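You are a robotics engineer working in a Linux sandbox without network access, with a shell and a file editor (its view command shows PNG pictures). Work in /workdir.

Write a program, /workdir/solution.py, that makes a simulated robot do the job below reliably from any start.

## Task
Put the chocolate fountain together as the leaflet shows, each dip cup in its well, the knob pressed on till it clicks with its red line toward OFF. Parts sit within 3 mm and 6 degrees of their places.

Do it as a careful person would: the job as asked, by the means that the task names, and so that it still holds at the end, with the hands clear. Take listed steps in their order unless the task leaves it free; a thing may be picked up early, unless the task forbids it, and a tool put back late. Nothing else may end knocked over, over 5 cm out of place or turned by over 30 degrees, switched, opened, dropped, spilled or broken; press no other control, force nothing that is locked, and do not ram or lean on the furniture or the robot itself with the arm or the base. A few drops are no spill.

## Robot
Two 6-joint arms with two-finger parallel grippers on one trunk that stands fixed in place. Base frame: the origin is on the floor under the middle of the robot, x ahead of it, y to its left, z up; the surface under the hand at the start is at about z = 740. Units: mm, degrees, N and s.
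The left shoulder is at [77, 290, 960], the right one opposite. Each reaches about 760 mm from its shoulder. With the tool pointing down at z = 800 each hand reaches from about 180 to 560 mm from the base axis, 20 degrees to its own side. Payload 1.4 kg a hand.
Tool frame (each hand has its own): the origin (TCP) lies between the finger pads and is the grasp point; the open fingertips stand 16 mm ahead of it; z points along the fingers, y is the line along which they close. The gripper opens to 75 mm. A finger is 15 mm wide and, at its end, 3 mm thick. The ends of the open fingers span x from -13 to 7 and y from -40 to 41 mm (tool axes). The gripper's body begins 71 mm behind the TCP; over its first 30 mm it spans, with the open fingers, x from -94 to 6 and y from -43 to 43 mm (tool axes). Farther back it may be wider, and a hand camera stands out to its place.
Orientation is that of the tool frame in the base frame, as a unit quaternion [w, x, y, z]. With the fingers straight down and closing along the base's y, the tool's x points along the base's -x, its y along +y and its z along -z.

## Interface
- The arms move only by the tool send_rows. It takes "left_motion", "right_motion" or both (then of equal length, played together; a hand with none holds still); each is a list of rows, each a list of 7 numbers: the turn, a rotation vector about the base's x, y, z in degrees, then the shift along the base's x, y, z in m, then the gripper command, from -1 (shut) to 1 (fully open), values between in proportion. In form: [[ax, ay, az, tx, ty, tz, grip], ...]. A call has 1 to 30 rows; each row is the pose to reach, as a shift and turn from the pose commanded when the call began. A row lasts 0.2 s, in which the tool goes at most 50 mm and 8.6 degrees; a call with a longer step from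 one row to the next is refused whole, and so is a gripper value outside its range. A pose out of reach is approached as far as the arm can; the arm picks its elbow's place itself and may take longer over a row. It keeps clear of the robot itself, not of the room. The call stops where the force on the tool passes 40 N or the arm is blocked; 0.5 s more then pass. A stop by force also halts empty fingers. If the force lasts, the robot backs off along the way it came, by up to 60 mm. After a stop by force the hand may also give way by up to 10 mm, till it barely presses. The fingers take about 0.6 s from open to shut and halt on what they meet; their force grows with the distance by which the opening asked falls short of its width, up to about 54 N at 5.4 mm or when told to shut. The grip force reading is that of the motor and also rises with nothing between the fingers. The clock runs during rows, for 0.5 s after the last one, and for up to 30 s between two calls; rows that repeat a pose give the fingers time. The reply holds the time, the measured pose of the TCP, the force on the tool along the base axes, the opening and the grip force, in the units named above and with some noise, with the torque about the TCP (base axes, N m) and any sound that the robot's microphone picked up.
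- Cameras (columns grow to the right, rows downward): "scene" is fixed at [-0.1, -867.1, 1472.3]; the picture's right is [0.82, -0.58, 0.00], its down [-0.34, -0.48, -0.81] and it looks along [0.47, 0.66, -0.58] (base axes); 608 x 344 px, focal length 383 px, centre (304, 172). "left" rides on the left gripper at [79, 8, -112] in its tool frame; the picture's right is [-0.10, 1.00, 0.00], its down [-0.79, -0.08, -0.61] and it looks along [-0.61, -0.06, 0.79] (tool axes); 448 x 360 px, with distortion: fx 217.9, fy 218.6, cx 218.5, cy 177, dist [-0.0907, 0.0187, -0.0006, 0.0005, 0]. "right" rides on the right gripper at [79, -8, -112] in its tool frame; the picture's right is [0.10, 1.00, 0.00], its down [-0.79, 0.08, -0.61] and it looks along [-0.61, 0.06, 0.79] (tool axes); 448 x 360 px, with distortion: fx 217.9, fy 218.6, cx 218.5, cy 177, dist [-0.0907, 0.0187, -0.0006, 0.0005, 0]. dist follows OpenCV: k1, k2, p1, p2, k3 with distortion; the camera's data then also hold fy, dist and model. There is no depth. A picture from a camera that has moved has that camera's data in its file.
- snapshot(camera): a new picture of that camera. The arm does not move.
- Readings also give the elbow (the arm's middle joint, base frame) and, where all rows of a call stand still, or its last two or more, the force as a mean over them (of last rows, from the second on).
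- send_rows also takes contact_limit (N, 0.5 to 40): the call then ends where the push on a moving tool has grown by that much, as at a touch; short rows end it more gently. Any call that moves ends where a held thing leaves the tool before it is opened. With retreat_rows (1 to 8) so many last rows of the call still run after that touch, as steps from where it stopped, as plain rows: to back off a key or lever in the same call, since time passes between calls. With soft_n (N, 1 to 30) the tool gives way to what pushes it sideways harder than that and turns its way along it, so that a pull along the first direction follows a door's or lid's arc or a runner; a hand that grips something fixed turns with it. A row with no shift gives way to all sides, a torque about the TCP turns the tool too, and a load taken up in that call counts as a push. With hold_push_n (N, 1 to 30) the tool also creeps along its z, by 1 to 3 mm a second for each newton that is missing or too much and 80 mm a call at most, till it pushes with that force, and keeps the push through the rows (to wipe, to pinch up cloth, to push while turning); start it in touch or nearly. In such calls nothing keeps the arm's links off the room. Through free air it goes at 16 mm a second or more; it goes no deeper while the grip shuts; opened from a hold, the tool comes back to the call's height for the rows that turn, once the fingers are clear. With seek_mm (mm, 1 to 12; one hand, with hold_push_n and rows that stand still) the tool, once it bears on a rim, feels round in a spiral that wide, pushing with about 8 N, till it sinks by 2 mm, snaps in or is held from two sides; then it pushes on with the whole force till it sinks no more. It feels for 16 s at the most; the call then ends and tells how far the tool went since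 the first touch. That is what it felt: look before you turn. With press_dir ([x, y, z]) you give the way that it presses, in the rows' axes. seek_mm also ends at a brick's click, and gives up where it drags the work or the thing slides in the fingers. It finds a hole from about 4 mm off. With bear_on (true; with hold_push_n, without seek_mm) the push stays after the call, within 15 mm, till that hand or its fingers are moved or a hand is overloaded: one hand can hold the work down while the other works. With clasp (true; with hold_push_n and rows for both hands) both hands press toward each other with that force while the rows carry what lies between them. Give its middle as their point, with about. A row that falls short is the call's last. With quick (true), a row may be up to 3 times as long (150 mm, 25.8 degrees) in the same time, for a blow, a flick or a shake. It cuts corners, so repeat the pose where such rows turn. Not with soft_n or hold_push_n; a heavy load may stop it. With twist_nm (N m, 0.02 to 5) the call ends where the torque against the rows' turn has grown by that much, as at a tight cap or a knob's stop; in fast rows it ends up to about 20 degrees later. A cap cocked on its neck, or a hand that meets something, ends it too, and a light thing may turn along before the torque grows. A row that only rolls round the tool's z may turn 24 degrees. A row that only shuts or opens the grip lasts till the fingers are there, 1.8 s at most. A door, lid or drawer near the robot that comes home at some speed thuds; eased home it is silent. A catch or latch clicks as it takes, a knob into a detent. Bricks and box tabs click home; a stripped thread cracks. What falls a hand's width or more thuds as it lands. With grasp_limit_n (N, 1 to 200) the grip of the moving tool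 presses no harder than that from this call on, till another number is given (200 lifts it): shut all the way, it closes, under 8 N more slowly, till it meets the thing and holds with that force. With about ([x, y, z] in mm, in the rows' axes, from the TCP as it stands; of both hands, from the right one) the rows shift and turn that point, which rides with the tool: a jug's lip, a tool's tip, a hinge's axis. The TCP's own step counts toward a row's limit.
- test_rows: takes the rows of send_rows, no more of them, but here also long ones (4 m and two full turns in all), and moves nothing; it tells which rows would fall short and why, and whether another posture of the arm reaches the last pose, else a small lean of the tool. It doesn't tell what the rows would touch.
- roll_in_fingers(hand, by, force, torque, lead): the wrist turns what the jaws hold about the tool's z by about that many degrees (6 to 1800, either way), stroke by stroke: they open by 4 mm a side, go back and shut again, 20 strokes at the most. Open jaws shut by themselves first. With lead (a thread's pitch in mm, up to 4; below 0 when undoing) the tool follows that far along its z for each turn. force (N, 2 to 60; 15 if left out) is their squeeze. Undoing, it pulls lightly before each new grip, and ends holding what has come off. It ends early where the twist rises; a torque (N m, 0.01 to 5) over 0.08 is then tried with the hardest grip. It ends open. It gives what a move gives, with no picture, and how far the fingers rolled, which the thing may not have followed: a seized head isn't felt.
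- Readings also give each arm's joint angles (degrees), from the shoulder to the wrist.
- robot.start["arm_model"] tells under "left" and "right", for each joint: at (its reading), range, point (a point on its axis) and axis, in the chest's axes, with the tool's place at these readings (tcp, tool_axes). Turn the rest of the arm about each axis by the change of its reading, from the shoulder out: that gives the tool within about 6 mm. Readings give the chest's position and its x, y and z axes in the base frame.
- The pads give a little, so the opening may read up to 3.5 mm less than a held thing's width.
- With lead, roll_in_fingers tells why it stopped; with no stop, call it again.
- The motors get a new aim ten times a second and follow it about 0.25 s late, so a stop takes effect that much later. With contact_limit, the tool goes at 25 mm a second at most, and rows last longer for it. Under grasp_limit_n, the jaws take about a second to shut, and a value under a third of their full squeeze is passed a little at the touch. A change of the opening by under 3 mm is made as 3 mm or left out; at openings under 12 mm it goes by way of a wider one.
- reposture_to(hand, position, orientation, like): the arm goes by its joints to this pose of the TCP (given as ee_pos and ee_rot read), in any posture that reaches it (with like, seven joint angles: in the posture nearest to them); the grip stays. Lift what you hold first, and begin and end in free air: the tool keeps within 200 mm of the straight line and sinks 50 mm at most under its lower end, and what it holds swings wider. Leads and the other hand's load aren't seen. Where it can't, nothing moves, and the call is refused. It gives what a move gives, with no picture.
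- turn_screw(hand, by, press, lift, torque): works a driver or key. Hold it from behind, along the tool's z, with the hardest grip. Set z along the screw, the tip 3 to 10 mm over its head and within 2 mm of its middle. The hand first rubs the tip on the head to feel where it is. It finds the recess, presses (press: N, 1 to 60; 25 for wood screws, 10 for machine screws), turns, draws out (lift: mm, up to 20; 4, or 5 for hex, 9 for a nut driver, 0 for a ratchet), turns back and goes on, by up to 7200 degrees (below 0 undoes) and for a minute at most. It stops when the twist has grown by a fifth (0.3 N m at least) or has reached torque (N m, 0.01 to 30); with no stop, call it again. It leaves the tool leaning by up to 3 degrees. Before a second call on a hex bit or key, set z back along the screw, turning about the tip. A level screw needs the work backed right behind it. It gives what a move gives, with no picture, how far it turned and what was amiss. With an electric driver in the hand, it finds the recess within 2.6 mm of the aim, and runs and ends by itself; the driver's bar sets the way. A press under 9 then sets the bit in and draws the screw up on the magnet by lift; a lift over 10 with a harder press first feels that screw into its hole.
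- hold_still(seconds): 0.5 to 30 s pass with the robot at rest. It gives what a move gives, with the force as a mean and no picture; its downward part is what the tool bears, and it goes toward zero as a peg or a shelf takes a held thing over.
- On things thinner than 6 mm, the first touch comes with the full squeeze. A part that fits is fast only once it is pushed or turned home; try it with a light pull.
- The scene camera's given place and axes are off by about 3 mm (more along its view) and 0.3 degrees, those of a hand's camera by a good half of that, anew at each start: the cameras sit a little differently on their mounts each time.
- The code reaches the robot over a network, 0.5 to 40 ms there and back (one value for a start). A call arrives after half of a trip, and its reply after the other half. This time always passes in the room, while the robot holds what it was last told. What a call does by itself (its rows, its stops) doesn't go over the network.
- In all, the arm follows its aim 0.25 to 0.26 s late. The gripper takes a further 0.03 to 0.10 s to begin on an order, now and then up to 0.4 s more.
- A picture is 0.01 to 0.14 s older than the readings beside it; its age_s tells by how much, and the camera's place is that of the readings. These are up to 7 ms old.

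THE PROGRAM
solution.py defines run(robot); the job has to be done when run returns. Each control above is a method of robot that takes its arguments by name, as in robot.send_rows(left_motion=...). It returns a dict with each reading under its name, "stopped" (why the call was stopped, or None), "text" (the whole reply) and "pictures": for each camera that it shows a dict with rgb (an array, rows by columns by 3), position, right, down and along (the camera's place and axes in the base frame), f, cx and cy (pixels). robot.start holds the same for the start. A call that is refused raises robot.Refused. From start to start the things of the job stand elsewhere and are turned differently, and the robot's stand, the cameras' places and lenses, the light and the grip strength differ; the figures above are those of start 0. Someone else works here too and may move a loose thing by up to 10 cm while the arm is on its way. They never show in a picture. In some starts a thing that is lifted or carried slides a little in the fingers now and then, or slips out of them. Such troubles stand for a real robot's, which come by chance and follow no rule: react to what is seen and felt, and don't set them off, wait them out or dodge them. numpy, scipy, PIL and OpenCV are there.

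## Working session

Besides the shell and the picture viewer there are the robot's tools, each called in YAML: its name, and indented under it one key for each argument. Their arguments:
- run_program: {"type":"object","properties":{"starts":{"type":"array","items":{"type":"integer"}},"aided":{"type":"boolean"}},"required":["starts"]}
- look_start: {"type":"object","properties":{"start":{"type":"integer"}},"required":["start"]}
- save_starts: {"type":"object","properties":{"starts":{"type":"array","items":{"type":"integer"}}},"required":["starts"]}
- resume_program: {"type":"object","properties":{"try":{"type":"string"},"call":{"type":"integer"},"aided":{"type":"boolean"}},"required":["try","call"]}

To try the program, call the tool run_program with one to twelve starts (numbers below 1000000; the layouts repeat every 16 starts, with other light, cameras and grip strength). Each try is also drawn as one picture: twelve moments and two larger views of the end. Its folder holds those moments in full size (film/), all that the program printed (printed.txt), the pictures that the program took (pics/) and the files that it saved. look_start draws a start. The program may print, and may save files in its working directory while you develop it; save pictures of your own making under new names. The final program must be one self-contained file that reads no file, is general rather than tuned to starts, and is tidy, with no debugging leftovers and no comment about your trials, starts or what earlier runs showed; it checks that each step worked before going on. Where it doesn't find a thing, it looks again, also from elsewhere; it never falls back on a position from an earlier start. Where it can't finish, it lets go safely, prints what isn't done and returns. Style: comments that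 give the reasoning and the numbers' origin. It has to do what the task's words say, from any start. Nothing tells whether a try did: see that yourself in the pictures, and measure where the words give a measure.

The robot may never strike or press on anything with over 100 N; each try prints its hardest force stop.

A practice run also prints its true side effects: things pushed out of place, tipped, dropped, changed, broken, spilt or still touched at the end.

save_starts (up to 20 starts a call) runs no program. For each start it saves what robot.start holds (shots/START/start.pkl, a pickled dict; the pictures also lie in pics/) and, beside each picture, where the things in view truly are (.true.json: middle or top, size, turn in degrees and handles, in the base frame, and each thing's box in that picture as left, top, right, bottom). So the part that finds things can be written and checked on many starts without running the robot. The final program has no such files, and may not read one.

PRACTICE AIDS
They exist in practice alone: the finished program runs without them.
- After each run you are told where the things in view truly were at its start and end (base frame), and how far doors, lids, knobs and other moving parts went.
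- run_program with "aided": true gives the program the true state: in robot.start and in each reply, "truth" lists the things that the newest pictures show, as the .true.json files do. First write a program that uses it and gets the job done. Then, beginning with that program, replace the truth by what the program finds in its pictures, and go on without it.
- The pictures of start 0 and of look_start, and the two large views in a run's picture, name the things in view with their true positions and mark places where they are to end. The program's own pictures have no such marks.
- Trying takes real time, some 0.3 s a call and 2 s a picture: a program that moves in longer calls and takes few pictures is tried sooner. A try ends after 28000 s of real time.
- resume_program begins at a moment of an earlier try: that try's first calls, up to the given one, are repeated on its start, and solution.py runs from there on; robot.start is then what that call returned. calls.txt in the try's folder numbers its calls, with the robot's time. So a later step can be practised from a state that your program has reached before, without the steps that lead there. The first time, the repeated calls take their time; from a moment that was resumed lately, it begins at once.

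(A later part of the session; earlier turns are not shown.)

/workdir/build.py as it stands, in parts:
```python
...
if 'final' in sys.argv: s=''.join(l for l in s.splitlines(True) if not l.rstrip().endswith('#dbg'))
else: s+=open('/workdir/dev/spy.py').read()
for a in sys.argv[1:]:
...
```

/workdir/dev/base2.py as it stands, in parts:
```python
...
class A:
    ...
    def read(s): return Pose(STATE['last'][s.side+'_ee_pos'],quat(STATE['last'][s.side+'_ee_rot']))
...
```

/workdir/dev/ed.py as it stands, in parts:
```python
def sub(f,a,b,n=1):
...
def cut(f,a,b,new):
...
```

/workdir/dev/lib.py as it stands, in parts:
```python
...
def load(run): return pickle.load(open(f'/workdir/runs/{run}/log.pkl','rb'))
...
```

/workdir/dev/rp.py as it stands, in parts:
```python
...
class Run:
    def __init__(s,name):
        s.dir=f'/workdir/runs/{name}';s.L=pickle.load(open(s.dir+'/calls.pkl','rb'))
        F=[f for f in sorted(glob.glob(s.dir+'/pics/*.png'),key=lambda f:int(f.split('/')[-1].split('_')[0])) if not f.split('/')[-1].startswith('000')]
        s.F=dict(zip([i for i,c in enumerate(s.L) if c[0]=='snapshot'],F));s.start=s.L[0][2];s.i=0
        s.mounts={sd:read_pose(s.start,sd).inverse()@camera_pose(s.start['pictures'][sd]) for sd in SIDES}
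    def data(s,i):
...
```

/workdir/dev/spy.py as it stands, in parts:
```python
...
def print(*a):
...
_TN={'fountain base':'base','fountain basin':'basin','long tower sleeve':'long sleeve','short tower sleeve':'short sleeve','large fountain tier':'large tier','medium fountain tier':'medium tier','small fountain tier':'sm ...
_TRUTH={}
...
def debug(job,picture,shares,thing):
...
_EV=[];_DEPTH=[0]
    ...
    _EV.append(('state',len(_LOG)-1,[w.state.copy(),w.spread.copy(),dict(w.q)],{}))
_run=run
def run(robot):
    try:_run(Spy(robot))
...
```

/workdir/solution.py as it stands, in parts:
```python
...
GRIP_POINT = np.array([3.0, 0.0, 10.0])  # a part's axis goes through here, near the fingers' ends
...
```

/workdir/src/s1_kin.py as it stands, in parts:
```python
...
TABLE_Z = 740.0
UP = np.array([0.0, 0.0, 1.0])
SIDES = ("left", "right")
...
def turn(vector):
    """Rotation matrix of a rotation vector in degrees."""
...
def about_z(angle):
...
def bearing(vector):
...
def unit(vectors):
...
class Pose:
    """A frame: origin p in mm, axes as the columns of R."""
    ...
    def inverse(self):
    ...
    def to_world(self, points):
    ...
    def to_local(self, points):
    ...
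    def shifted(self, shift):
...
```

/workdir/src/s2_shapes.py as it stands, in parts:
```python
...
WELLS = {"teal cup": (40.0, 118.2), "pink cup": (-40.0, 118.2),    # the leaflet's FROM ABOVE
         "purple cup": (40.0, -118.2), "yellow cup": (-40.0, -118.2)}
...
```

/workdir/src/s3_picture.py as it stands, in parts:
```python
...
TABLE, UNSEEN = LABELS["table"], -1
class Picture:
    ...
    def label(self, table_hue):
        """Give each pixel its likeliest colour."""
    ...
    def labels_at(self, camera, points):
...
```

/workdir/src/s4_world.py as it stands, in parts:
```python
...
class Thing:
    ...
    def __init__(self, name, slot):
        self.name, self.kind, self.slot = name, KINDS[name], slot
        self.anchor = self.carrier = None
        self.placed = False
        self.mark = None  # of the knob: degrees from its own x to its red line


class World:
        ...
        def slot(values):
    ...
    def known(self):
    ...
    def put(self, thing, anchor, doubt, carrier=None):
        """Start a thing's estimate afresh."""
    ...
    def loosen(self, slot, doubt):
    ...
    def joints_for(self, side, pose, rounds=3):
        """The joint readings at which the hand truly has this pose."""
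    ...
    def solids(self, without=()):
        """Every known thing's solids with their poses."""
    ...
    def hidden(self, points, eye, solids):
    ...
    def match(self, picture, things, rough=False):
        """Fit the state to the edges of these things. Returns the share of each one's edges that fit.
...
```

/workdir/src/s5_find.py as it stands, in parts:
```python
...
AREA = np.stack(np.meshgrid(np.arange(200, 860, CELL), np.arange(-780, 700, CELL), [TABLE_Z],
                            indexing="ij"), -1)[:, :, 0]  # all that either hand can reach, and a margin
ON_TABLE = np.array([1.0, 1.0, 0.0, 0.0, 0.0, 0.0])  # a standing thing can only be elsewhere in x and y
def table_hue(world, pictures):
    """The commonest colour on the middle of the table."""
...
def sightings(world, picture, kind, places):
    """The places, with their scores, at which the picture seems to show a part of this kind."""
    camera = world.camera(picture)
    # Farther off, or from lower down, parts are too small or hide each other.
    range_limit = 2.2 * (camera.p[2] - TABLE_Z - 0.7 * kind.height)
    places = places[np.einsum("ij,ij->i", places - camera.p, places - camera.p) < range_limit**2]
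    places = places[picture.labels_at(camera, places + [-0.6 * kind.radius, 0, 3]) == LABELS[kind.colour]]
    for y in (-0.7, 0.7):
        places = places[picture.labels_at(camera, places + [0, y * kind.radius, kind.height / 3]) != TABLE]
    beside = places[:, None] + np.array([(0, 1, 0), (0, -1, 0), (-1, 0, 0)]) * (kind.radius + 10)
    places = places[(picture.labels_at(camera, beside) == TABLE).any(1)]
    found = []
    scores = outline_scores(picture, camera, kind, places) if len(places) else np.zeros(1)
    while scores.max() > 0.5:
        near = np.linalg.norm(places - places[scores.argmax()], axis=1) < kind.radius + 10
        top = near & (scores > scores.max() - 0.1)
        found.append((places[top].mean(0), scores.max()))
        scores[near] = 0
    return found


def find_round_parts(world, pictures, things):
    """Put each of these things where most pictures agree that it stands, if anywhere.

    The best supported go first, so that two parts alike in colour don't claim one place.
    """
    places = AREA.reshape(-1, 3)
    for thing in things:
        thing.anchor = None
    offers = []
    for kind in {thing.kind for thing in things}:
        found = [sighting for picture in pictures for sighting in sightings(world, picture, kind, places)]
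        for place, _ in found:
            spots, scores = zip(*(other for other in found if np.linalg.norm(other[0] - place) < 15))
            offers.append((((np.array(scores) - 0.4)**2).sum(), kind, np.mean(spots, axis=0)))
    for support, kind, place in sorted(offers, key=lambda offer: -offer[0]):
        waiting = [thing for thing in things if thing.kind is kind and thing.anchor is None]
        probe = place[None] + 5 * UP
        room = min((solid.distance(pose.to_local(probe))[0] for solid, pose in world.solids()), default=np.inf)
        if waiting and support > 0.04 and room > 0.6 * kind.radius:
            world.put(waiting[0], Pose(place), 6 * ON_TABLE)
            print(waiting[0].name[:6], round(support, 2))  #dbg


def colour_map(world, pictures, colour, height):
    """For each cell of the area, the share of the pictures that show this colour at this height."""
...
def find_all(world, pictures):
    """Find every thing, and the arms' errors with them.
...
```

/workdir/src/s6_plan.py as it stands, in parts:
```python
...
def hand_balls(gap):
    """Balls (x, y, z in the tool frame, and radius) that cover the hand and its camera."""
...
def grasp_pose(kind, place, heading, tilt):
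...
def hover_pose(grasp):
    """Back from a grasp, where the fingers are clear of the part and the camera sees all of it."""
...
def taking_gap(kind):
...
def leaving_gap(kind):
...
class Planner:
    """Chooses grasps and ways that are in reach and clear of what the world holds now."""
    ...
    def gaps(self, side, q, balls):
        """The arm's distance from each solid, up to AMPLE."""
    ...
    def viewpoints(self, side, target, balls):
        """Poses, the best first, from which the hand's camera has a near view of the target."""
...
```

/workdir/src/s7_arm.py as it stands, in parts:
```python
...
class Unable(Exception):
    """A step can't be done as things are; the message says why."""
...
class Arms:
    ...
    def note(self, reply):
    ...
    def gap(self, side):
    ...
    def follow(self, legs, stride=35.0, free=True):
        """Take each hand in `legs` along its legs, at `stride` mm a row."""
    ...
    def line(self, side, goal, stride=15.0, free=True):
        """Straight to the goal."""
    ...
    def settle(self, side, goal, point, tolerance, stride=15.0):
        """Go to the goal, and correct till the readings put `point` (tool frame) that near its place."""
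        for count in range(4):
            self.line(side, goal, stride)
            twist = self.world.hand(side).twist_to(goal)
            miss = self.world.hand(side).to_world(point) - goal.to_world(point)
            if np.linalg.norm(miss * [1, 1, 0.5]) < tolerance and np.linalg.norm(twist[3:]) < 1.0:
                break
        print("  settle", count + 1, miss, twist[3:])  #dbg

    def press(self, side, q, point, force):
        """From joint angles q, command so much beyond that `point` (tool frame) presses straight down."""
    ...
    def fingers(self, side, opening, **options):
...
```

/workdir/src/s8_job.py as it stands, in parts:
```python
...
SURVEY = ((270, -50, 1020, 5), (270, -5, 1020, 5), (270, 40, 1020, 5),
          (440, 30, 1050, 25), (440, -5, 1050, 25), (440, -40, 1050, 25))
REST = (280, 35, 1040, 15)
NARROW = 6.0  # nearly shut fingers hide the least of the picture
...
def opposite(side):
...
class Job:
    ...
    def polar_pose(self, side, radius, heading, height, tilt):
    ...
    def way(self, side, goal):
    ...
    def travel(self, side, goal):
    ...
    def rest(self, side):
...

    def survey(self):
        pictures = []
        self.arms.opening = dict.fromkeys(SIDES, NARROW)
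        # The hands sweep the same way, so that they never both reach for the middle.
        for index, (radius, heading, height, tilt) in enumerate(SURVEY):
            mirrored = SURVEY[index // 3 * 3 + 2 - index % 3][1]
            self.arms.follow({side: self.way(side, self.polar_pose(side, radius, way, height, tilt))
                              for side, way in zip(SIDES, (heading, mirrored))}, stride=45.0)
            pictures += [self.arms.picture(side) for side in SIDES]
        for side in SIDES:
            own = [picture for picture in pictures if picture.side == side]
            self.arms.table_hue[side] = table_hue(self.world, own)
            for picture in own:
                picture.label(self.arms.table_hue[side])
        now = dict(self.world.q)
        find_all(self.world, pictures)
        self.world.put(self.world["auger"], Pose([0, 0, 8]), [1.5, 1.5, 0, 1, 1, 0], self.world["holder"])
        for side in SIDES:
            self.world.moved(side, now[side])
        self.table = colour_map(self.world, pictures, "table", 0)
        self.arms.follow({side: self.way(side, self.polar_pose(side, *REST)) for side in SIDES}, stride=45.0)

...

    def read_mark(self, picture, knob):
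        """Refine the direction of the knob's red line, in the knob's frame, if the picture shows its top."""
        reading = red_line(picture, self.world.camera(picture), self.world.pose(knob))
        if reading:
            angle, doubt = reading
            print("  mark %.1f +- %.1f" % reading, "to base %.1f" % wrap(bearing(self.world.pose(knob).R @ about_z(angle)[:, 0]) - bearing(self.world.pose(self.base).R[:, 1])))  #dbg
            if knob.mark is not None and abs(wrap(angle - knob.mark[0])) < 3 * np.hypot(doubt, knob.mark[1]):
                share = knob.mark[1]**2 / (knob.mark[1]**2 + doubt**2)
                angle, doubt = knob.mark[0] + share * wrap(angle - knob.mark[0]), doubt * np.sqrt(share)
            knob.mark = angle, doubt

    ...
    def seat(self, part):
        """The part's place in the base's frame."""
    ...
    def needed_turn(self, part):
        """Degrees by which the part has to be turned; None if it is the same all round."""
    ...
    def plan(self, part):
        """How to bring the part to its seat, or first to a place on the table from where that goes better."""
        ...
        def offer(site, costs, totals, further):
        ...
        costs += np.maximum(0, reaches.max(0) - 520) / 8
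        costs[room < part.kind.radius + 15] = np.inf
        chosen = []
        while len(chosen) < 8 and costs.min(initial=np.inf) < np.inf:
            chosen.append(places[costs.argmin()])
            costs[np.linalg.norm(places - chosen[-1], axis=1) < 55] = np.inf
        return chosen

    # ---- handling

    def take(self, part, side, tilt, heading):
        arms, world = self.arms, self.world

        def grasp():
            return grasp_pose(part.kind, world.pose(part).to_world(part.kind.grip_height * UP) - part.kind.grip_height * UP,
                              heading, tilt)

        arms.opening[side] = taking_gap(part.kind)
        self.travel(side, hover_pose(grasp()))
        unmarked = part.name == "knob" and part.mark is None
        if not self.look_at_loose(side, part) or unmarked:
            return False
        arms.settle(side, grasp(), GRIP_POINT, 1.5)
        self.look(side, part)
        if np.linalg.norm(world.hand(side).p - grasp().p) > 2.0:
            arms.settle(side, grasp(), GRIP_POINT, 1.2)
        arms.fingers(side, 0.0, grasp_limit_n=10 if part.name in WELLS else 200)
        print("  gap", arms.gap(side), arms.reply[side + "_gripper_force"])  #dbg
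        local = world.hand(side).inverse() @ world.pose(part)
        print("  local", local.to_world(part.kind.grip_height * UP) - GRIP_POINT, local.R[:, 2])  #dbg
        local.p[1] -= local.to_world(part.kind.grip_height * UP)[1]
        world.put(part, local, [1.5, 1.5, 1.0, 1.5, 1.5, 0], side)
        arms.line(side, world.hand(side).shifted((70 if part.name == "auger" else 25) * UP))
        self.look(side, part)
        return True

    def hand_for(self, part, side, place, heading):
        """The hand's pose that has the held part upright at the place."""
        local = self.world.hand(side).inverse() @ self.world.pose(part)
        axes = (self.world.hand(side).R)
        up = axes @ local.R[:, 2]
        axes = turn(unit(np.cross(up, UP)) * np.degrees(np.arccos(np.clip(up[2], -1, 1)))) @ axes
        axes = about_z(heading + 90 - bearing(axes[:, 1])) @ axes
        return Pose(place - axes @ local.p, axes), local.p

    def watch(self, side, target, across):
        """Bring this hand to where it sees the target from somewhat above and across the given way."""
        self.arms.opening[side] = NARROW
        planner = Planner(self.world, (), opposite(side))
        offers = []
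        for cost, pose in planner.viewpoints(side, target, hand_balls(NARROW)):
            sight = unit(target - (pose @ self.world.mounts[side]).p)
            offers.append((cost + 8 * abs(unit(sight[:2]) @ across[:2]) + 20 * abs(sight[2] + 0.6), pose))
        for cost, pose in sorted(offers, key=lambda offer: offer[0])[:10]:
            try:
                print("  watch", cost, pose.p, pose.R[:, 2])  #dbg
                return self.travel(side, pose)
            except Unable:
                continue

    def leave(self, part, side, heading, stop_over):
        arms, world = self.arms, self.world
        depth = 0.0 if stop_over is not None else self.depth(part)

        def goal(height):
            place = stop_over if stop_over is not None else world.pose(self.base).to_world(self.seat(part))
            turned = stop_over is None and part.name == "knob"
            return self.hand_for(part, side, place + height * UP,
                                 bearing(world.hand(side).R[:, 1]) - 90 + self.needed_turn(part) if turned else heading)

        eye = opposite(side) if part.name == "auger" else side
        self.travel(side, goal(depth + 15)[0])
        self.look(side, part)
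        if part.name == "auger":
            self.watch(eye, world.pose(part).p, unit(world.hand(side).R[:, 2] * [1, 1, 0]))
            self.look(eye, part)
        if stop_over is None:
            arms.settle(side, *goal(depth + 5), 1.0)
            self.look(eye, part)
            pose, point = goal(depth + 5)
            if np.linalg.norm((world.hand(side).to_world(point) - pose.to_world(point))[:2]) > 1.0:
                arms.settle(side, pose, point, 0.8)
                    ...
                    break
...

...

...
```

```bash
cd /workdir/dev; python3 - <<'E'
from ed import *
cut('src/s8_job.py','    # ---- handling',None,'''    # ---- handling

    def gripping(self, part, side):
        """Whether the jaws stand at the part's width. The pads give by up to 3.5 mm."""
        return -5.5 < self.arms.gap(side) - part.kind.width < 3.0

    def take(self, part, move):
        arms, world, side = self.arms, self.world, move.side

        def grasp():
            middle = world.pose(part).to_world(part.kind.grip_height * UP)
            return grasp_pose(part.kind, middle - part.kind.grip_height * UP, move.take_heading, move.tilt)

        planned, unmarked = grasp(), part.name == "knob" and part.mark is None
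        arms.opening[side] = taking_gap(part.kind)
        self.travel(side, hover_pose(planned))
        self.look_at_loose(side, part)
        if part.anchor is None or np.linalg.norm(grasp().p - planned.p) > 12 or unmarked:
            raise Unable("it is not where or as it was planned for")
        arms.settle(side, grasp(), GRIP_POINT, 2.0)
        self.look(side, part)
        if part.anchor is None:
            arms.line(side, hover_pose(world.hand(side)))
            raise Unable("it has gone from between the fingers")
        if np.linalg.norm(world.hand(side).p - grasp().p) > 2.0:
            arms.settle(side, grasp(), GRIP_POINT, 1.5)
        arms.fingers(side, 0.0, grasp_limit_n=10 if part.name in WELLS else 200)  # a cup cracks at 25 N
        print("  gap", arms.gap(side), arms.reply[side + "_gripper_force"])  #dbg
        if not self.gripping(part, side):
            arms.fingers(side, taking_gap(part.kind))
            arms.line(side, hover_pose(world.hand(side)))
            part.anchor = None
            raise Unable("the fingers did not close on it")
        local = world.hand(side).inverse() @ world.pose(part)
        print("  local", local.to_world(part.kind.grip_height * UP) - GRIP_POINT, local.R[:, 2])  #dbg
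        local.p[1] -= local.to_world(part.kind.grip_height * UP)[1]  # the jaws centre it
        world.put(part, local, [1.0, 1.0, 1.0, 1.5, 1.5, 0], side)
        arms.line(side, world.hand(side).shifted((70 if part.name == "auger" else 25) * UP))
        self.look(side, part)

    def hand_for(self, part, side, place, heading):
        """The hand's pose that has the held part upright at the place."""
        hand = self.world.hand(side)
        local = hand.inverse() @ self.world.pose(part)
        up = hand.R @ local.R[:, 2]
        axes = turn(unit(np.cross(up, UP)) * np.degrees(np.arccos(np.clip(up[2], -1, 1)))) @ hand.R
        axes = about_z(heading + 90 - bearing(axes[:, 1])) @ axes
        return Pose(place - axes @ local.p, axes)

    def watch(self, side, target, across):
        """Bring this hand to where it sees the target from somewhat above and across the given way."""
        self.arms.opening[side] = NARROW
        planner = Planner(self.world, (), opposite(side))
        offers = []
        for cost, pose in planner.viewpoints(side, target, hand_balls(NARROW)):
            sight = unit(target - (pose @ self.world.mounts[side]).p)
            offers.append((cost + 8 * abs(unit(sight[:2]) @ across[:2]) + 20 * abs(sight[2] + 0.6), pose))
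        for cost, pose in sorted(offers, key=lambda offer: offer[0])[:10]:
            try:
                print("  watch", cost, pose.p, pose.R[:, 2])  #dbg
                return self.travel(side, pose)
            except Unable:
                continue

    def off_seat(self, part):
        """How far the part's foot is from its seat."""
        return self.world.pose(part).p - self.world.pose(self.base).to_world(self.seat(part))

    def over_seat(self, part, move, height, aside=(0.0, 0.0)):
        """The hand's pose that has the held part so high over its seat."""
        needed, world = self.needed_turn(part), self.world
        heading = move.leave_heading if needed is None else bearing(world.hand(move.side).R[:, 1]) - 90 + needed
        return self.hand_for(part, move.side, world.pose(self.base).to_world(self.seat(part)) + [*aside, height], heading)

    def lower(self, part, move, eye, aside):
        """Lower the held part into its seat. Returns whether it went in.

        The arm is so soft that a part which lands on a rim bears on it with a few newtons only.
        """
        arms, side, depth = self.arms, move.side, self.depth(part)
        for _ in range(3):
            arms.line(side, self.over_seat(part, move, depth + 5, aside))
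            self.look(eye, part)
            if np.linalg.norm(self.off_seat(part)[:2] - aside) < 1.5 and self.off_seat(part)[2] > depth + 1.5:
                break
        for height in (depth - 12, depth - 35, depth - 70, depth - 120, 40, -8) if part.name == "auger" else (-2,):
            arms.line(side, self.over_seat(part, move, height, aside), 5.0, free=False)
            self.look(eye, part)
            print("  down", height, self.off_seat(part), arms.reply[side + "_force"])  #dbg
            if self.off_seat(part)[2] > max(height, 0) + (5 if height < 0 else 8):
                return False
        return True

    def press_knob(self, knob, move):
        arms, world, side = self.arms, self.world, move.side
        q, point = world.q[side], world.hand(side).to_local(world.pose(knob).p)
        for force in (8, 14, 20, 26, 32):
            arms.press(side, q, point, force)
            print("  press", force, self.off_seat(knob), arms.reply[side + "_force"])  #dbg
            if "heard" in arms.reply:
                break
        arms.press(side, world.q[side], point, 0.0)
        self.look(side, knob)

    def let_go(self, part, side):
        self.arms.fingers(side, leaving_gap(part.kind))
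        self.arms.line(side, hover_pose(self.world.hand(side)))
        self.look(side, part)

    def put_on(self, part, move):
        arms, world, side = self.arms, self.world, move.side
        eye = opposite(side) if part.name == "auger" else side
        self.travel(side, self.over_seat(part, move, self.depth(part) + 15))
        self.look(side, part)
        if part.name == "auger":
            self.watch(eye, world.pose(part).p, unit(world.hand(side).R[:, 2] * [1, 1, 0]))
            self.look(eye, part)
        # After two plain tries, the aim goes round in a spiral, in case the estimate is off.
        for count in range(12):
            aside = 0.7 * np.sqrt(max(count - 1, 0)) * about_z(137.5 * count)[:2, 0]
            if self.lower(part, move, eye, aside):
                break
        else:
            raise Unable("it would not go into its seat")
        if part.name == "knob":
            self.press_knob(part, move)
        local = world.pose(self.base).inverse() @ world.pose(part)
        doubt = [1.5, 1.5, 2, 0.4, 0.4, 0] if part.name == "auger" else [0.6, 0.6, 0.4, 0.4, 0.4, 0]
        world.put(part, Pose(self.seat(part), about_z(bearing(local.R[:, 0]))), doubt, self.base)
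        self.let_go(part, side)

    def set_down(self, part, move):
        arms, world, side = self.arms, self.world, move.side
        self.travel(side, self.hand_for(part, side, move.stop_over + 15 * UP, move.leave_heading))
        self.look(side, part)
        arms.line(side, self.hand_for(part, side, move.stop_over - 2 * UP, move.leave_heading), 5.0, free=False)
        pose = world.pose(part)
        world.put(part, Pose([*pose.p[:2], TABLE_Z], about_z(bearing(pose.R[:, 0]))), 1.5 * ON_TABLE)
        self.let_go(part, side)

    def fit(self, part):
        reason = "it did not get to its seat"
        for _ in range(8):
            print(part.name, self.arms.reply["clock"])  #dbg
            try:
                if part.carrier not in SIDES:
                    self.find_missing(part)
                    move = self.plan(part)
                    self.rest(opposite(move.side))
                    self.take(part, move)
                (self.put_on if move.stop_over is None else self.set_down)(part, move)
            except Unable as trouble:
                reason = trouble
                print("  UNABLE", trouble)  #dbg
                if part.carrier in SIDES and not self.gripping(part, part.carrier):
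                    dropped(self, part)  #dbg
                    part.anchor = part.carrier = None
            if part.carrier is self.base:
                return
        raise Unable(reason)


def run(robot):
    job = Job(robot)
    job.survey()
    for part in job.parts:
        checkpoint(job, part)  #dbg
        job.fit(part)
    for side in SIDES:
        job.rest(side)
''')
cut('src/s8_job.py','    def survey(self)','    def read_mark','''    def look_around(self):
        """Pictures of the whole table, from those looking poses that are clear."""
        pictures = []
        self.arms.opening = dict.fromkeys(SIDES, NARROW)
        planner = Planner(self.world)
        # The hands sweep the same way, so that they never both reach for the middle.
        for index, (radius, heading, height, tilt) in enumerate(SURVEY):
            mirrored = SURVEY[index // 3 * 3 + 2 - index % 3][1]
            poses = {side: self.polar_pose(side, radius, way, height, tilt) for side, way in zip(SIDES, (heading, mirrored))}
            poses = {side: pose if planner.gaps(side, self.world.joints_for(side, pose), hand_balls(NARROW)).min() > 20
                     else self.polar_pose(side, *REST) for side, pose in poses.items()}
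            self.arms.follow({side: self.way(side, pose) for side, pose in poses.items()}, stride=45.0)
            pictures += [self.arms.picture(side) for side in SIDES]
        self.arms.follow({side: self.way(side, self.polar_pose(side, *REST)) for side in SIDES}, stride=45.0)
        return pictures

    def survey(self):
        pictures = self.look_around()
        for side in SIDES:
            own = [picture for picture in pictures if picture.side == side]
            self.arms.table_hue[side] = table_hue(self.world, own)
            for picture in own:
                picture.label(self.arms.table_hue[side])
        find_all(self.world, pictures)
        self.world.put(self.world["auger"], Pose([0, 0, 8]), [1.5, 1.5, 0, 1, 1, 0], self.world["holder"])
        self.table = colour_map(self.world, pictures, "table", 0)
        self.arms.note(self.arms.reply)

    def find_missing(self, part):
        missing = [thing for thing in self.parts if thing.anchor is None]
        if missing:
            print("  MISSING", [thing.name for thing in missing])  #dbg
            for side in SIDES:
                self.rest(side)
            pictures = self.look_around()
            find_round_parts(self.world, pictures, missing)
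            for picture in pictures:
                self.world.match(picture, self.world.known())
            self.arms.note(self.arms.reply)
        if part.anchor is None:
            raise Unable("it is nowhere to be seen")

    def look(self, side, thing=None, picture=None):
        picture = picture or self.arms.picture(side)
        shares = self.world.match(picture, self.world.known())
        debug(self, picture, shares, thing)  #dbg
        if thing and thing.name == "knob":
            self.read_mark(picture, thing)
        for other, share in shares.items():
            if other in self.parts and other.carrier is None and share < 0.4 and vacant(self.world, picture, other):
                print("  VACANT", other.name, share)  #dbg
                find_round_parts(self.world, [picture], [other])
        return shares

    def look_at_loose(self, side, part):
        """Look at a part on the table, which may have been pushed a little since it was seen."""
        picture, expected = self.arms.picture(side), self.world.pose(part).p
        if part.name != "auger":
            places = AREA.reshape(-1, 3)
            found = sightings(self.world, picture, part.kind, places[np.linalg.norm(places - expected, axis=1) < 35])
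            print("  sightings", [(place - expected, round(score, 2)) for place, score in found])  #dbg
            if found and np.linalg.norm(found[0][0] - expected) > 5:
                self.world.put(part, Pose(found[0][0], self.world.pose(part).R), 3 * ON_TABLE)
            self.world.loosen(part.slot, ON_TABLE)
        self.look(side, part, picture)

''')
sub('src/s5_find.py','''def find_round_parts''','''def vacant(world, picture, thing):
    """Whether the picture shows bare table where most of this thing should be."""
    camera, pose = world.camera(picture), world.pose(thing)
    points = pose.to_world([(x * thing.kind.radius, y * thing.kind.radius, thing.kind.height / 4)
                            for x, y in itertools.product((-0.5, -0.2, 0.2, 0.5), repeat=2)])
    labels = picture.labels_at(camera, points[~world.hidden(points, camera.p, world.solids([thing]))])
    return (labels == TABLE).sum() > len(points) / 2


def find_round_parts''')
sub('src/s5_find.py','''    found = []
    scores = outline_scores''','''    found = []
    scores = outline_scores''')
sub('src/s5_find.py','''        found = [sighting for picture in pictures for sighting in sightings(world, picture, kind, places)]
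''','''        found = [(place, score) for picture in pictures for place, score in sightings(world, picture, kind, places)
                 if not world.hidden(place[None] + kind.height / 2 * UP, world.camera(picture).p, solids)[0]]
''')
sub('src/s5_find.py','''    offers = []
    for kind in''','''    offers, solids = [], world.solids([thing for thing in world.things if thing.carrier in (None, *SIDES)])
    for kind in''')
sub('src/s4_world.py','''        self.placed = False
''','')
sub('src/s7_arm.py','''        for count in range(4):''','''        for count in range(3):''')
s=open('/workdir/dev/spy.py').read()
s=s.replace("_run=run\n",'''class Quit(Exception):pass
def dropped(job,part):
    p=job.world.pose(part);r=job.arms.robot.snapshot(camera='scene')
    print('  DROPPED from',p.p,[(t['centre'],t['tilt']) for t in r.get('truth') or [] if _TN.get(t['name'])==part.name])
def checkpoint(job,part):
    w,a=job.world,job.arms;F=lambda p:p and (p.p,p.R)
    pickle.dump(dict(call=len(_LOG)-1,state=w.state,spread=w.spread,q=w.q,things=[(F(t.anchor),w.things.index(t.carrier) if isinstance(t.carrier,Thing) else t.carrier,t.mark) for t in w.things],
      aim={s:F(p) for s,p in a.aim.items()},mounts={s:F(p) for s,p in w.mounts.items()},opening=a.opening,lag=a.lag,hue=a.table_hue,table=job.table,truth=_TRUTH,chest=a.robot.start['chest position']),open('ck%d.pkl'%job.parts.index(part),'wb'))
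    print('@',job.parts.index(part),'call',len(_LOG)-1)
def restore(robot,path):
    d=pickle.load(open(path,'rb'));robot.start=dict(robot.start);robot.start['chest position']=d['chest']
    robot.start['pictures']={s:dict(position=[0,0,0],right=[1,0,0],down=[0,1,0],along=[0,0,1]) for s in SIDES}
    job=Job(robot);w,a=job.world,job.arms;w.state,w.spread,w.q=d['state'],d['spread'],d['q'];F=lambda p:p and Pose(*p)
    for t,(an,c,m) in zip(w.things,d['things']):t.anchor,t.carrier,t.mark=F(an),w.things[c] if isinstance(c,int) else c,m
    a.aim={s:F(p) for s,p in d['aim'].items()};w.mounts.update({s:F(p) for s,p in d['mounts'].items()});a.opening,a.lag,a.table_hue,job.table=d['opening'],d['lag'],d['hue'],d['table'];_TRUTH.update(d['truth'])
    _LOG[0][2]['mounts']=d['mounts'];_EV.clear()
    for t in w.known():_EV.append(('put',0,[('T',int(t.slot[0])),('F',t.anchor.p,t.anchor.R),np.zeros(6),('T',int(t.carrier.slot[0])) if isinstance(t.carrier,Thing) else t.carrier],{}))
    _EV.append(('state',0,[w.state.copy(),w.spread.copy(),dict(w.q)],{}))
    return job
_run=run
''')
open('/workdir/dev/spy.py','w').write(s)
sub('dev/rp.py',"        s.mounts={sd:read","        s.mounts={sd:Pose(*p) for sd,p in s.start['mounts'].items()} if 'mounts' in s.start else {sd:read")
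E
cd ..; python3 build.py
```

```text
1635 lines
```

run_program:
  starts: [3,4]
  aided: true

```text
start 3: the program ran to its end; ended at 841 s after 640 calls; force stops 0; side effects: fountain short1 on the floor; fountain short2 on the floor; fountain small is still touched; picture: runs/020_start3/film.png
truly, at the start (base frame, mm): fountain base middle [498.0, 71.0, 777.0], turned -93.0 degrees; fountain basin middle [384.0, 367.0, 769.0], turned -159.0 degrees; long tower sleeve middle [349.0, 193.0, 762.0], turned 84.0 degrees; large fountain tier middle [579.0, 399.0, 756.0], turned -86.0 degrees; short tower sleeve middle [701.0, 274.0, 755.0], turned 157.0 degrees; medium fountain tier middle [327.0, -196.0, 756.0], turned -34.0 degrees; short tower sleeve middle [324.0, -27.0, 755.0], turned -67.0 degrees; small fountain tier middle [371.0, -447.0, 756.0], turned 114.0 degrees; fountain auger middle [644.0, -285.0, 864.0], turned -102.0 degrees; fountain crown middle [283.0, 99.0, 753.0], turned -56.0 degrees; pink dip cup middle [569.0, -434.0, 763.0], turned -94.0 degrees; teal dip cup middle [358.0, -318.0, 763.0], turned -104.0 degrees; yellow dip cup middle [451.0, -237.0, 763.0], turned 34.0 degrees; purple dip cup middle [537.0, -277.0, 763.0], turned -133.0 degrees; control knob middle [532.0, -133.0, 749.0], turned -77.0 degrees; auger holder middle [644.0, -285.0, 770.0], turned -102.0 degrees
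truly, at the end (base frame, mm): fountain base middle [498.0, 71.0, 777.0], turned -93.0 degrees; fountain basin middle [377.0, 49.0, 791.0], turned -162.0 degrees; long tower sleeve middle [332.0, 30.0, 779.0], turned 117.0 degrees; large fountain tier middle [264.0, 35.0, 762.0], turned -78.0 degrees; fountain auger middle [559.0, 153.0, 794.0], turned -128.0 degrees; fountain crown middle [516.0, 70.0, 819.0], turned -27.0 degrees; pink dip cup middle [465.0, 190.0, 775.0], turned -24.0 degrees; teal dip cup middle [539.0, 188.0, 782.0], turned -16.0 degrees; yellow dip cup middle [451.0, -46.0, 775.0], turned 60.0 degrees; purple dip cup middle [531.0, -49.0, 775.0], turned -108.0 degrees

start 4: the program ran to its end; ended at 641 s after 582 calls; force stops 0; side effects: fountain auger is still touched; picture: runs/020_start4/film.png
truly, at the start (base frame, mm): fountain base middle [511.0, -24.0, 777.0], turned -93.0 degrees; fountain basin middle [341.0, 335.0, 769.0], turned -64.0 degrees; long tower sleeve middle [496.0, 280.0, 762.0], turned 61.0 degrees; large fountain tier middle [523.0, 436.0, 756.0], turned 12.0 degrees; short tower sleeve middle [586.0, 262.0, 755.0], turned -94.0 degrees; medium fountain tier middle [393.0, -309.0, 756.0], turned -154.0 degrees; short tower sleeve middle [363.0, -96.0, 755.0], turned -159.0 degrees; small fountain tier middle [344.0, -539.0, 756.0], turned -46.0 degrees; fountain auger middle [676.0, -297.0, 864.0], turned -84.0 degrees; fountain crown middle [342.0, 10.0, 753.0], turned 99.0 degrees; pink dip cup middle [485.0, -536.0, 763.0], turned 8.0 degrees; teal dip cup middle [684.0, -450.0, 763.0], turned -164.0 degrees; yellow dip cup middle [511.0, -272.0, 763.0], turned 84.0 degrees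; purple dip cup middle [456.0, -455.0, 763.0], turned 167.0 degrees; control knob middle [323.0, 85.0, 749.0], turned 65.0 degrees
truly, at the end (base frame, mm): fountain base middle [511.0, -24.0, 777.0], turned -93.0 degrees; fountain basin middle [529.0, -25.0, 835.0], turned -111.0 degrees; large fountain tier middle [529.0, -26.0, 908.0], turned -41.0 degrees; short tower sleeve middle [529.0, -26.0, 931.0], turned -125.0 degrees; medium fountain tier middle [530.0, -25.0, 954.0], turned -127.0 degrees; small fountain tier middle [530.0, -26.0, 1000.0], turned 30.0 degrees; fountain auger middle [674.0, -297.0, 930.0], turned -84.0 degrees; fountain crown middle [342.0, 10.0, 753.0], turned 99.0 degrees; yellow dip cup middle [460.0, -140.0, 782.0], turned 93.0 degrees; purple dip cup middle [545.0, -144.0, 775.0], turned -154.0 degrees; auger holder middle [673.0, -298.0, 770.0], turned -84.0 degrees; fountain leaflet middle [752.0, -15.0, 873.0], turned -95.0 degrees
Traceback (most recent call last):
  File "solution.py", line 1631, in run
    try:_run(Spy(robot))
        ~~~~^^^^^^^^^^^^
  File "solution.py", line 1541, in run
    job.fit(part)
    ~~~~~~~^^^^^^
  File "solution.py", line 1533, in fit
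    raise Unable(reason)
<run_path>.Unable: no way is clear
```

```bash
cd /workdir; cat > dev/o.sh <<'E'
#!/bin/bash
# short view of a run's log
grep -v -E "^  (sightings|line|local|settle|direct|mark|gap)" /workdir/runs/$1/out.txt | sed -E 's/nudge \[[^]]*\] //; s/rest \[[^]]*\] //; s/ +/ /g' | cut -c1-${2:-170}
E
chmod +x dev/o.sh; dev/o.sh 020_start4 | sed -n '30,$p' | grep -v "^ #.*tilt [01] $" | head -120
```

```text
medium 0.96
basin 0.92
knob 0.81
small 0.62
long s 0.57
purple 0.55
pink c 0.49
@ 0 call 19
knob 18.4
 plan 32.6 left [ 25. 319.5 356.3] None
 #21 l n11 base 0.87 | knob 0.90 seat [-128.9 98.7 -26.5] lean 0.0 | err [-2.5 -0.3 -0.3] tilt 0 yaw 158 
 UNABLE it is not where or as it was planned for
knob 34.1
 plan 41.3 right [ 30.2 137.3 334.8] None
 #25 r n3 base -1.00 | knob 0.71 seat [-130.8 99.9 -26.5] lean 0.0 | err [-4.4 0.9 -0.3] tilt 0 yaw 158 [('crown', 0.44)]
 #28 r n3 base -1.00 | knob 0.58 seat [-130.3 99.7 -26.5] lean 0.0 | err [-3.8 0.7 -0.3] tilt 0 yaw 158 
 #31 r n3 base -1.00 | knob 0.73 seat [-131.1 97.2 -5. ] lean 0.9 | err [-2.9 0.4 -0.8] tilt 0 yaw 159 
 #34 r n8 base 0.89 | knob 0.74 seat [-1.3 0.9 24. ] lean 1.4 | err [ 1.1 -1.5 -0.7] tilt 0 yaw -3 
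 #36 r n8 base 0.81 | knob 0.90 seat [-0.3 -1.5 13.8] lean 0.8 | err [-0.1 -0. 0.1] tilt 1 yaw -4 
 #38 r n8 base 0.88 | knob 0.90 seat [-1.1 -1.3 12.1] lean 0.6 | err [ 0. -0.7 0.4] tilt 2 yaw -4 
 #40 r n8 base 0.88 | knob 0.95 seat [-1.5 -0.3 12.5] lean 0.5 | err [-0.3 -0.8 -0.2] tilt 2 yaw -3 
 #42 r n7 base 0.90 | knob 0.90 seat [-0.8 0.5 10.3] lean 0.2 | err [-0.7 0. -0.4] tilt 3 yaw -3 
 down -2 [-0.8 0.6 10.3] [-1.4, -0.9, 5.2]
 #44 r n8 base 0.90 | knob 1.00 seat [-2.5 -1.5 11.5] lean 0.8 | err [-0.4 0.2 0.7] tilt 3 yaw -3 
 #46 r n8 base 0.89 | knob 1.00 seat [-0.9 -0.1 13.9] lean 0.3 | err [-0.8 0.4 0.2] tilt 3 yaw -3 
 #48 r n7 base 0.86 | knob 1.00 seat [-1.3 -0.7 10.7] lean 0.1 | err [-1.3 -0.1 -0.1] tilt 3 yaw -3 
 down -2 [-1.4 -0.6 10.7] [-3.6, -4.0, 4.5]
 #50 r n8 base 0.85 | knob 1.00 seat [-2.3 -1.5 11.6] lean 0.4 | err [-1.2 0.1 -0.1] tilt 3 yaw -3 
 #52 r n7 base 0.89 | knob 1.00 seat [-0.1 -1. 13.9] lean 0.2 | err [-1. -0.5 0.1] tilt 3 yaw -4 
 #54 r n8 base 0.87 | knob 1.00 seat [ 1.6 0.7 11.1] lean 0.4 | err [-1.2 -0. 0.4] tilt 4 yaw -4 
 down -2 [ 1.7 0.6 11.1] [-1.6, 0.1, 5.1]
 #56 r n7 base 0.88 | knob 1.00 seat [-0.1 -0.5 13.7] lean 0.5 | err [-1.9 -0.1 0.9] tilt 3 yaw -4 
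 #58 r n8 base 0.89 | knob 0.95 seat [ 1.9 1.4 11.3] lean 0.3 | err [-1.9 -0.3 0.5] tilt 4 yaw -4 
 down -2 [ 2. 1.3 11.3] [-1.8, -1.5, 4.2]
 #60 r n9 base 0.88 | knob 1.00 seat [-1.1 -1. 15. ] lean 0.1 | err [-2.1 0.5 0.3] tilt 4 yaw -4 
 #62 r n8 base 0.88 | knob 0.90 seat [ 1.3 1. 11.2] lean 0.8 | err [-1.7 0.3 0.5] tilt 4 yaw -4 
 down -2 [ 1.4 1. 11.2] [-1.4, -1.0, 5.4]
 #64 r n8 base 0.87 | knob 1.00 seat [ 1.2 0.5 13.6] lean 0.2 | err [-1.7 -0.2 0.9] tilt 4 yaw -4 
 #66 r n8 base 0.87 | knob 0.90 seat [ 1.6 1.3 11.2] lean 0.4 | err [-1.3 -0.4 0.5] tilt 4 yaw -3 
 down -2 [ 1.7 1.2 11.2] [-6.4, -3.6, 6.3]
 #68 r n8 base 0.91 | knob 0.95 seat [ 1. 1.6 15.1] lean 0.0 | err [-1.9 -0. 0.3] tilt 4 yaw -4 
 #70 r n8 base 0.87 | knob 0.95 seat [ 1.2 1.9 11.4] lean 0.6 | err [-1.7 0.2 0.6] tilt 4 yaw -4 
 down -2 [ 1.3 1.8 11.4] [-3.4, -3.7, 6.7]
 #72 r n8 base 0.86 | knob 0.90 seat [-1.7 -1.5 12.3] lean 0.1 | err [-1.7 -0. 0.5] tilt 4 yaw -4 
 #74 r n8 base 0.86 | knob 0.95 seat [-2.5 -2.3 11.1] lean 0.2 | err [-1.5 0.3 0.3] tilt 3 yaw -4 
 down -2 [-2.6 -2.1 11.1] [-3.0, -1.0, 5.9]
 #76 r n8 base 0.89 | knob 0.95 seat [ 1.1 1.4 13.9] lean 0.1 | err [-1.8 -0.2 0.2] tilt 3 yaw -4 
 #78 r n8 base 0.87 | knob 0.95 seat [ 2.5 2.3 11.5] lean 0.3 | err [-2.3 0.6 0.8] tilt 4 yaw -4 
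 down -2 [ 2.7 2.1 11.5] [5.2, 6.5, 5.2]
 #80 r n8 base 0.86 | knob 0.95 seat [-2.1 -1.2 12.3] lean 0.1 | err [-2.1 0.3 0.5] tilt 3 yaw -4 
 #82 r n8 base 0.87 | knob 0.95 seat [-1.7 -0.7 16. ] lean 0.2 | err [-1.6 -0.2 1.2] tilt 3 yaw -4 
 #84 r n8 base 0.85 | knob 0.95 seat [-1. 0.8 2.2] lean 0.6 | err [-1.9 0.1 0.5] tilt 4 yaw -4 
 down -2 [-0.9 0.8 2.2] [-4.9, -5.7, 3.5]
 press 8 [-1.6 0.3 1.1] [0.9, 0.6, 7.5]
 press 14 [-2.6 0.3 -0.4] [0.5, -0.5, 13.5]
 [87] {'heard': 'snap'}
 press 20 [-4. -0.3 -1.7] [1.0, -0.6, 17.9]
 #89 r n8 base 0.86 | knob 0.80 seat [-1. 0.8 0.5] lean 0.7 | err [-1.9 0.1 0.8] tilt 2 yaw -4 
 #92 r n10 base 0.90 | knob 0.95 seat [0.2 0.1 0.1] lean 0.1 | err [-0.7 -0.4 0.3] tilt 0 yaw -4 
@ 1 call 92
teal cup 114.2
 plan 8.5 right [ 44.2 345.6 400.3] None
 #107 r n6 base 0.82 | teal cup 0.46 seat [4.3 4.4 9.2] lean 1.5 | err [ 3.9 5. -0. ] tilt 4 
 down -2 [4.6 4.2 9.2] [-0.6, -0.6, 1.7]
 #109 r n6 base 0.83 | teal cup 0.46 seat [-0.2 0. 15.8] lean 0.1 | err [ 3.8 4.3 -0.4] tilt 4 
 #111 r n6 base 0.79 | teal cup 0.46 seat [4.7 4.7 8.7] lean 1.8 | err [ 4.3 5.2 -0.5] tilt 4 
 down -2 [5. 4.4 8.7] [0.3, 0.1, 1.8]
 #113 r n6 base 0.68 | teal cup 0.32 seat [-2.6 -2.7 15.6] lean 0.6 | err [ 4.3 4.7 -0.6] tilt 6 
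 #115 r n6 base 0.78 | teal cup 0.28 seat [ 0.4 -0.9 21.3] lean 0.2 | err [ 4.3 4.4 -0.9] tilt 6 
 #117 r n6 base 0.82 | teal cup 0.29 seat [ 6. 4.3 12. ] lean 2.4 | err [ 5.3 5.7 -1.2] tilt 7 
 down -2 [ 6.3 4. 12. ] [9.5, 7.4, 0.2]
 #119 r n6 base 0.74 | teal cup 0.21 seat [-1.4 -2.3 13. ] lean 0.6 | err [ 5.5 6.2 -1.2] tilt 10 
 #121 r n6 base 0.77 | teal cup 0.23 seat [-0. -0.2 18. ] lean 0.1 | err [ 4.8 6.1 -1.2] tilt 10 
 #123 r n6 base 0.56 | teal cup 0.35 seat [ 5.8 3.9 11.4] lean 1.6 | err [ 5.3 5.4 -0.8] tilt 9 
 down -2 [ 6. 3.6 11.4] [-11.3, -7.2, 3.1]
 #125 r n6 base 0.70 | teal cup 0.30 seat [-1.3 -1.4 13.9] lean 0.2 | err [ 5.5 5.9 -1.3] tilt 11 
 #127 r n6 base 0.80 | teal cup 0.30 seat [-0.4 -0.3 21. ] lean 0.3 | err [ 5.4 7. -1.2] tilt 11 
 #129 r n6 base 0.79 | teal cup 0.49 seat [ 4.8 4.1 11.6] lean 1.8 | err [ 5.2 6.6 -1.6] tilt 9 
 down -2 [ 5. 3.8 11.6] [1.2, 0.5, 0.7]
 #131 r n6 base 0.78 | teal cup 0.36 seat [ 1.1 0.3 19.5] lean 0.3 | err [ 5.8 6.5 -1.7] tilt 10 
 #133 r n6 base 0.78 | teal cup 0.59 seat [ 5.9 3.8 11.5] lean 1.9 | err [ 5.2 7.2 -1.7] tilt 9 
 down -2 [ 6.1 3.4 11.5] [-0.4, -1.2, 1.7]
 #135 r n6 base 0.70 | teal cup 0.36 seat [-0.2 -0.8 16.8] lean 0.2 | err [ 5.4 7.5 -2.4] tilt 11 
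 #137 r n6 base 0.77 | teal cup 0.36 seat [ 0.4 0.6 21.1] lean 0.2 | err [ 5.1 7.8 -2.1] tilt 11 
 #139 r n6 base 0.83 | teal cup 0.55 seat [ 5.2 4.9 11.2] lean 1.7 | err [ 5.7 7.4 -2. ] tilt 9 
 down -2 [ 5.5 4.5 11.2] [-5.9, -4.6, 2.1]
 #141 r n6 base 0.60 | teal cup 0.44 seat [-1.6 -1.5 18.3] lean 0.1 | err [ 5.2 6.7 -0.9] tilt 11 
 #143 r n6 base 0.77 | teal cup 0.53 seat [ 4.3 3.4 11.7] lean 1.8 | err [ 5.7 6.9 -1.5] tilt 10 
 down -2 [ 4.5 3.1 11.7] [-2.5, -1.8, 1.9]
 #145 r n6 base 0.73 | teal cup 0.41 seat [ 1.3 -0.4 15.7] lean 0.2 | err [ 6. 6.8 -1.5] tilt 11 
 #147 r n6 base 0.77 | teal cup 0.53 seat [ 6.9 3.8 11. ] lean 1.3 | err [ 5.4 7.4 -2.2] tilt 10 
 down -2 [ 7.2 3.4 11. ] [-5.1, -3.7, 1.7]
 #149 r n6 base 0.65 | teal cup 0.38 seat [-0.8 -2.7 18.4] lean 0.4 | err [ 5.9 6.7 -1.8] tilt 12 
 #151 r n6 base 0.79 | teal cup 0.41 seat [-0.6 0.2 21.4] lean 0.1 | err [ 5.1 7.4 -1.8] tilt 12 
 #153 r n6 base 0.80 | teal cup 0.53 seat [ 4.1 4.3 11.5] lean 1.8 | err [ 5.5 6.9 -1.8] tilt 10 
 down -2 [ 4.3 4. 11.5] [-1.6, -1.4, 2.3]
 #155 r n6 base 0.72 | teal cup 0.39 seat [-2. -0.6 18.3] lean 0.1 | err [ 5.7 6.8 -1.9] tilt 12 
 #157 r n6 base 0.60 | teal cup 0.38 seat [-0.9 -1.3 20.8] lean 0.4 | err [ 5. 6. -3.4] tilt 12 
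 #159 r n6 base 0.64 | teal cup 0.39 seat [ 3.8 -0.7 23.4] lean 0.6 | err [ 5.4 6.2 -1.8] tilt 11 
 #161 r n6 base 0.80 | teal cup 0.55 seat [ 7.4 3. 11.4] lean 1.9 | err [ 5.7 7.4 -1.8] tilt 10 
 down -2 [ 7.6 2.6 11.4] [1.1, 1.9, 1.4]
 #163 r n6 base 0.75 | teal cup 0.39 seat [ 4.8 -0.6 19.7] lean 0.3 | err [ 5.4 7.5 -2.5] tilt 12 
 #165 r n6 base 0.84 | teal cup 0.34 seat [ 2.8 1.9 19.2] lean 0.3 | err [ 5.5 6.9 -2. ] tilt 12 
 #167 r n6 base 0.76 | teal cup 0.39 seat [ 0.7 0.7 18.8] lean 0.2 | err [ 5.5 6.9 -2.4] tilt 12 
 #169 r n6 base 0.80 | teal cup 0.40 seat [ 5.6 5.9 10.4] lean 1.6 | err [ 5.1 7.4 -1.8] tilt 11 
 down -2 [ 6. 5.5 10.4] [0.6, 1.2, 3.2]
 UNABLE it would not go into its seat
teal cup 189.7
 #171 r n6 base 0.84 | teal cup 0.27 seat [-0.5 -0.1 27.1] lean 0.2 | err [ 5.3 7.2 -2.1] tilt 13 
 #173 r n6 base 0.80 | teal cup 0.33 seat [ 0.8 1.1 23.3] lean 0.4 | err [ 5.5 7.3 -1.9] tilt 12 
 #175 r n6 base 0.72 | teal cup 0.34 seat [ 4.8 3.9 11.1] lean 1.7 | err [ 6.2 6.5 -2.1] tilt 11 
 down -2 [ 5. 3.6 11.1] [-3.1, -1.5, 1.9]
 #177 r n6 base 0.71 | teal cup 0.37 seat [-0.4 -0.4 18.7] lean 0.2 | err [ 5.3 6.9 -1.5] tilt 13 
 #179 r n6 base 0.75 | teal cup 0.29 seat [ 5.3 3.9 10.9] lean 2.0 | err [ 5.7 7.3 -2.3] tilt 11 
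 down -2 [ 5.5 3.6 10.9] [-2.5, -0.5, 1.6]
 #181 r n6 base 0.74 | teal cup 0.42 seat [-1. -2.8 15.5] lean 0.3 | err [ 5.7 7.6 -2.7] tilt 14 
 #183 r n6 base 0.75 | teal cup 0.43 seat [ 1.1 -1.8 21. ] lean 0.2 | err [ 5.7 7.5 -2.2] tilt 13 
 #185 r n6 base 0.82 | teal cup 0.29 seat [ 5.8 2.9 10.9] lean 1.7 | err [ 5.2 7.4 -2.3] tilt 12 
 down -2 [ 6. 2.6 10.9] [0.3, 0.0, 1.8]
 #187 r n6 base 0.81 | teal cup 0.39 seat [ 1.3 -0.6 17.7] lean 0.2 | err [ 5.9 7.6 -2.5] tilt 14 
```

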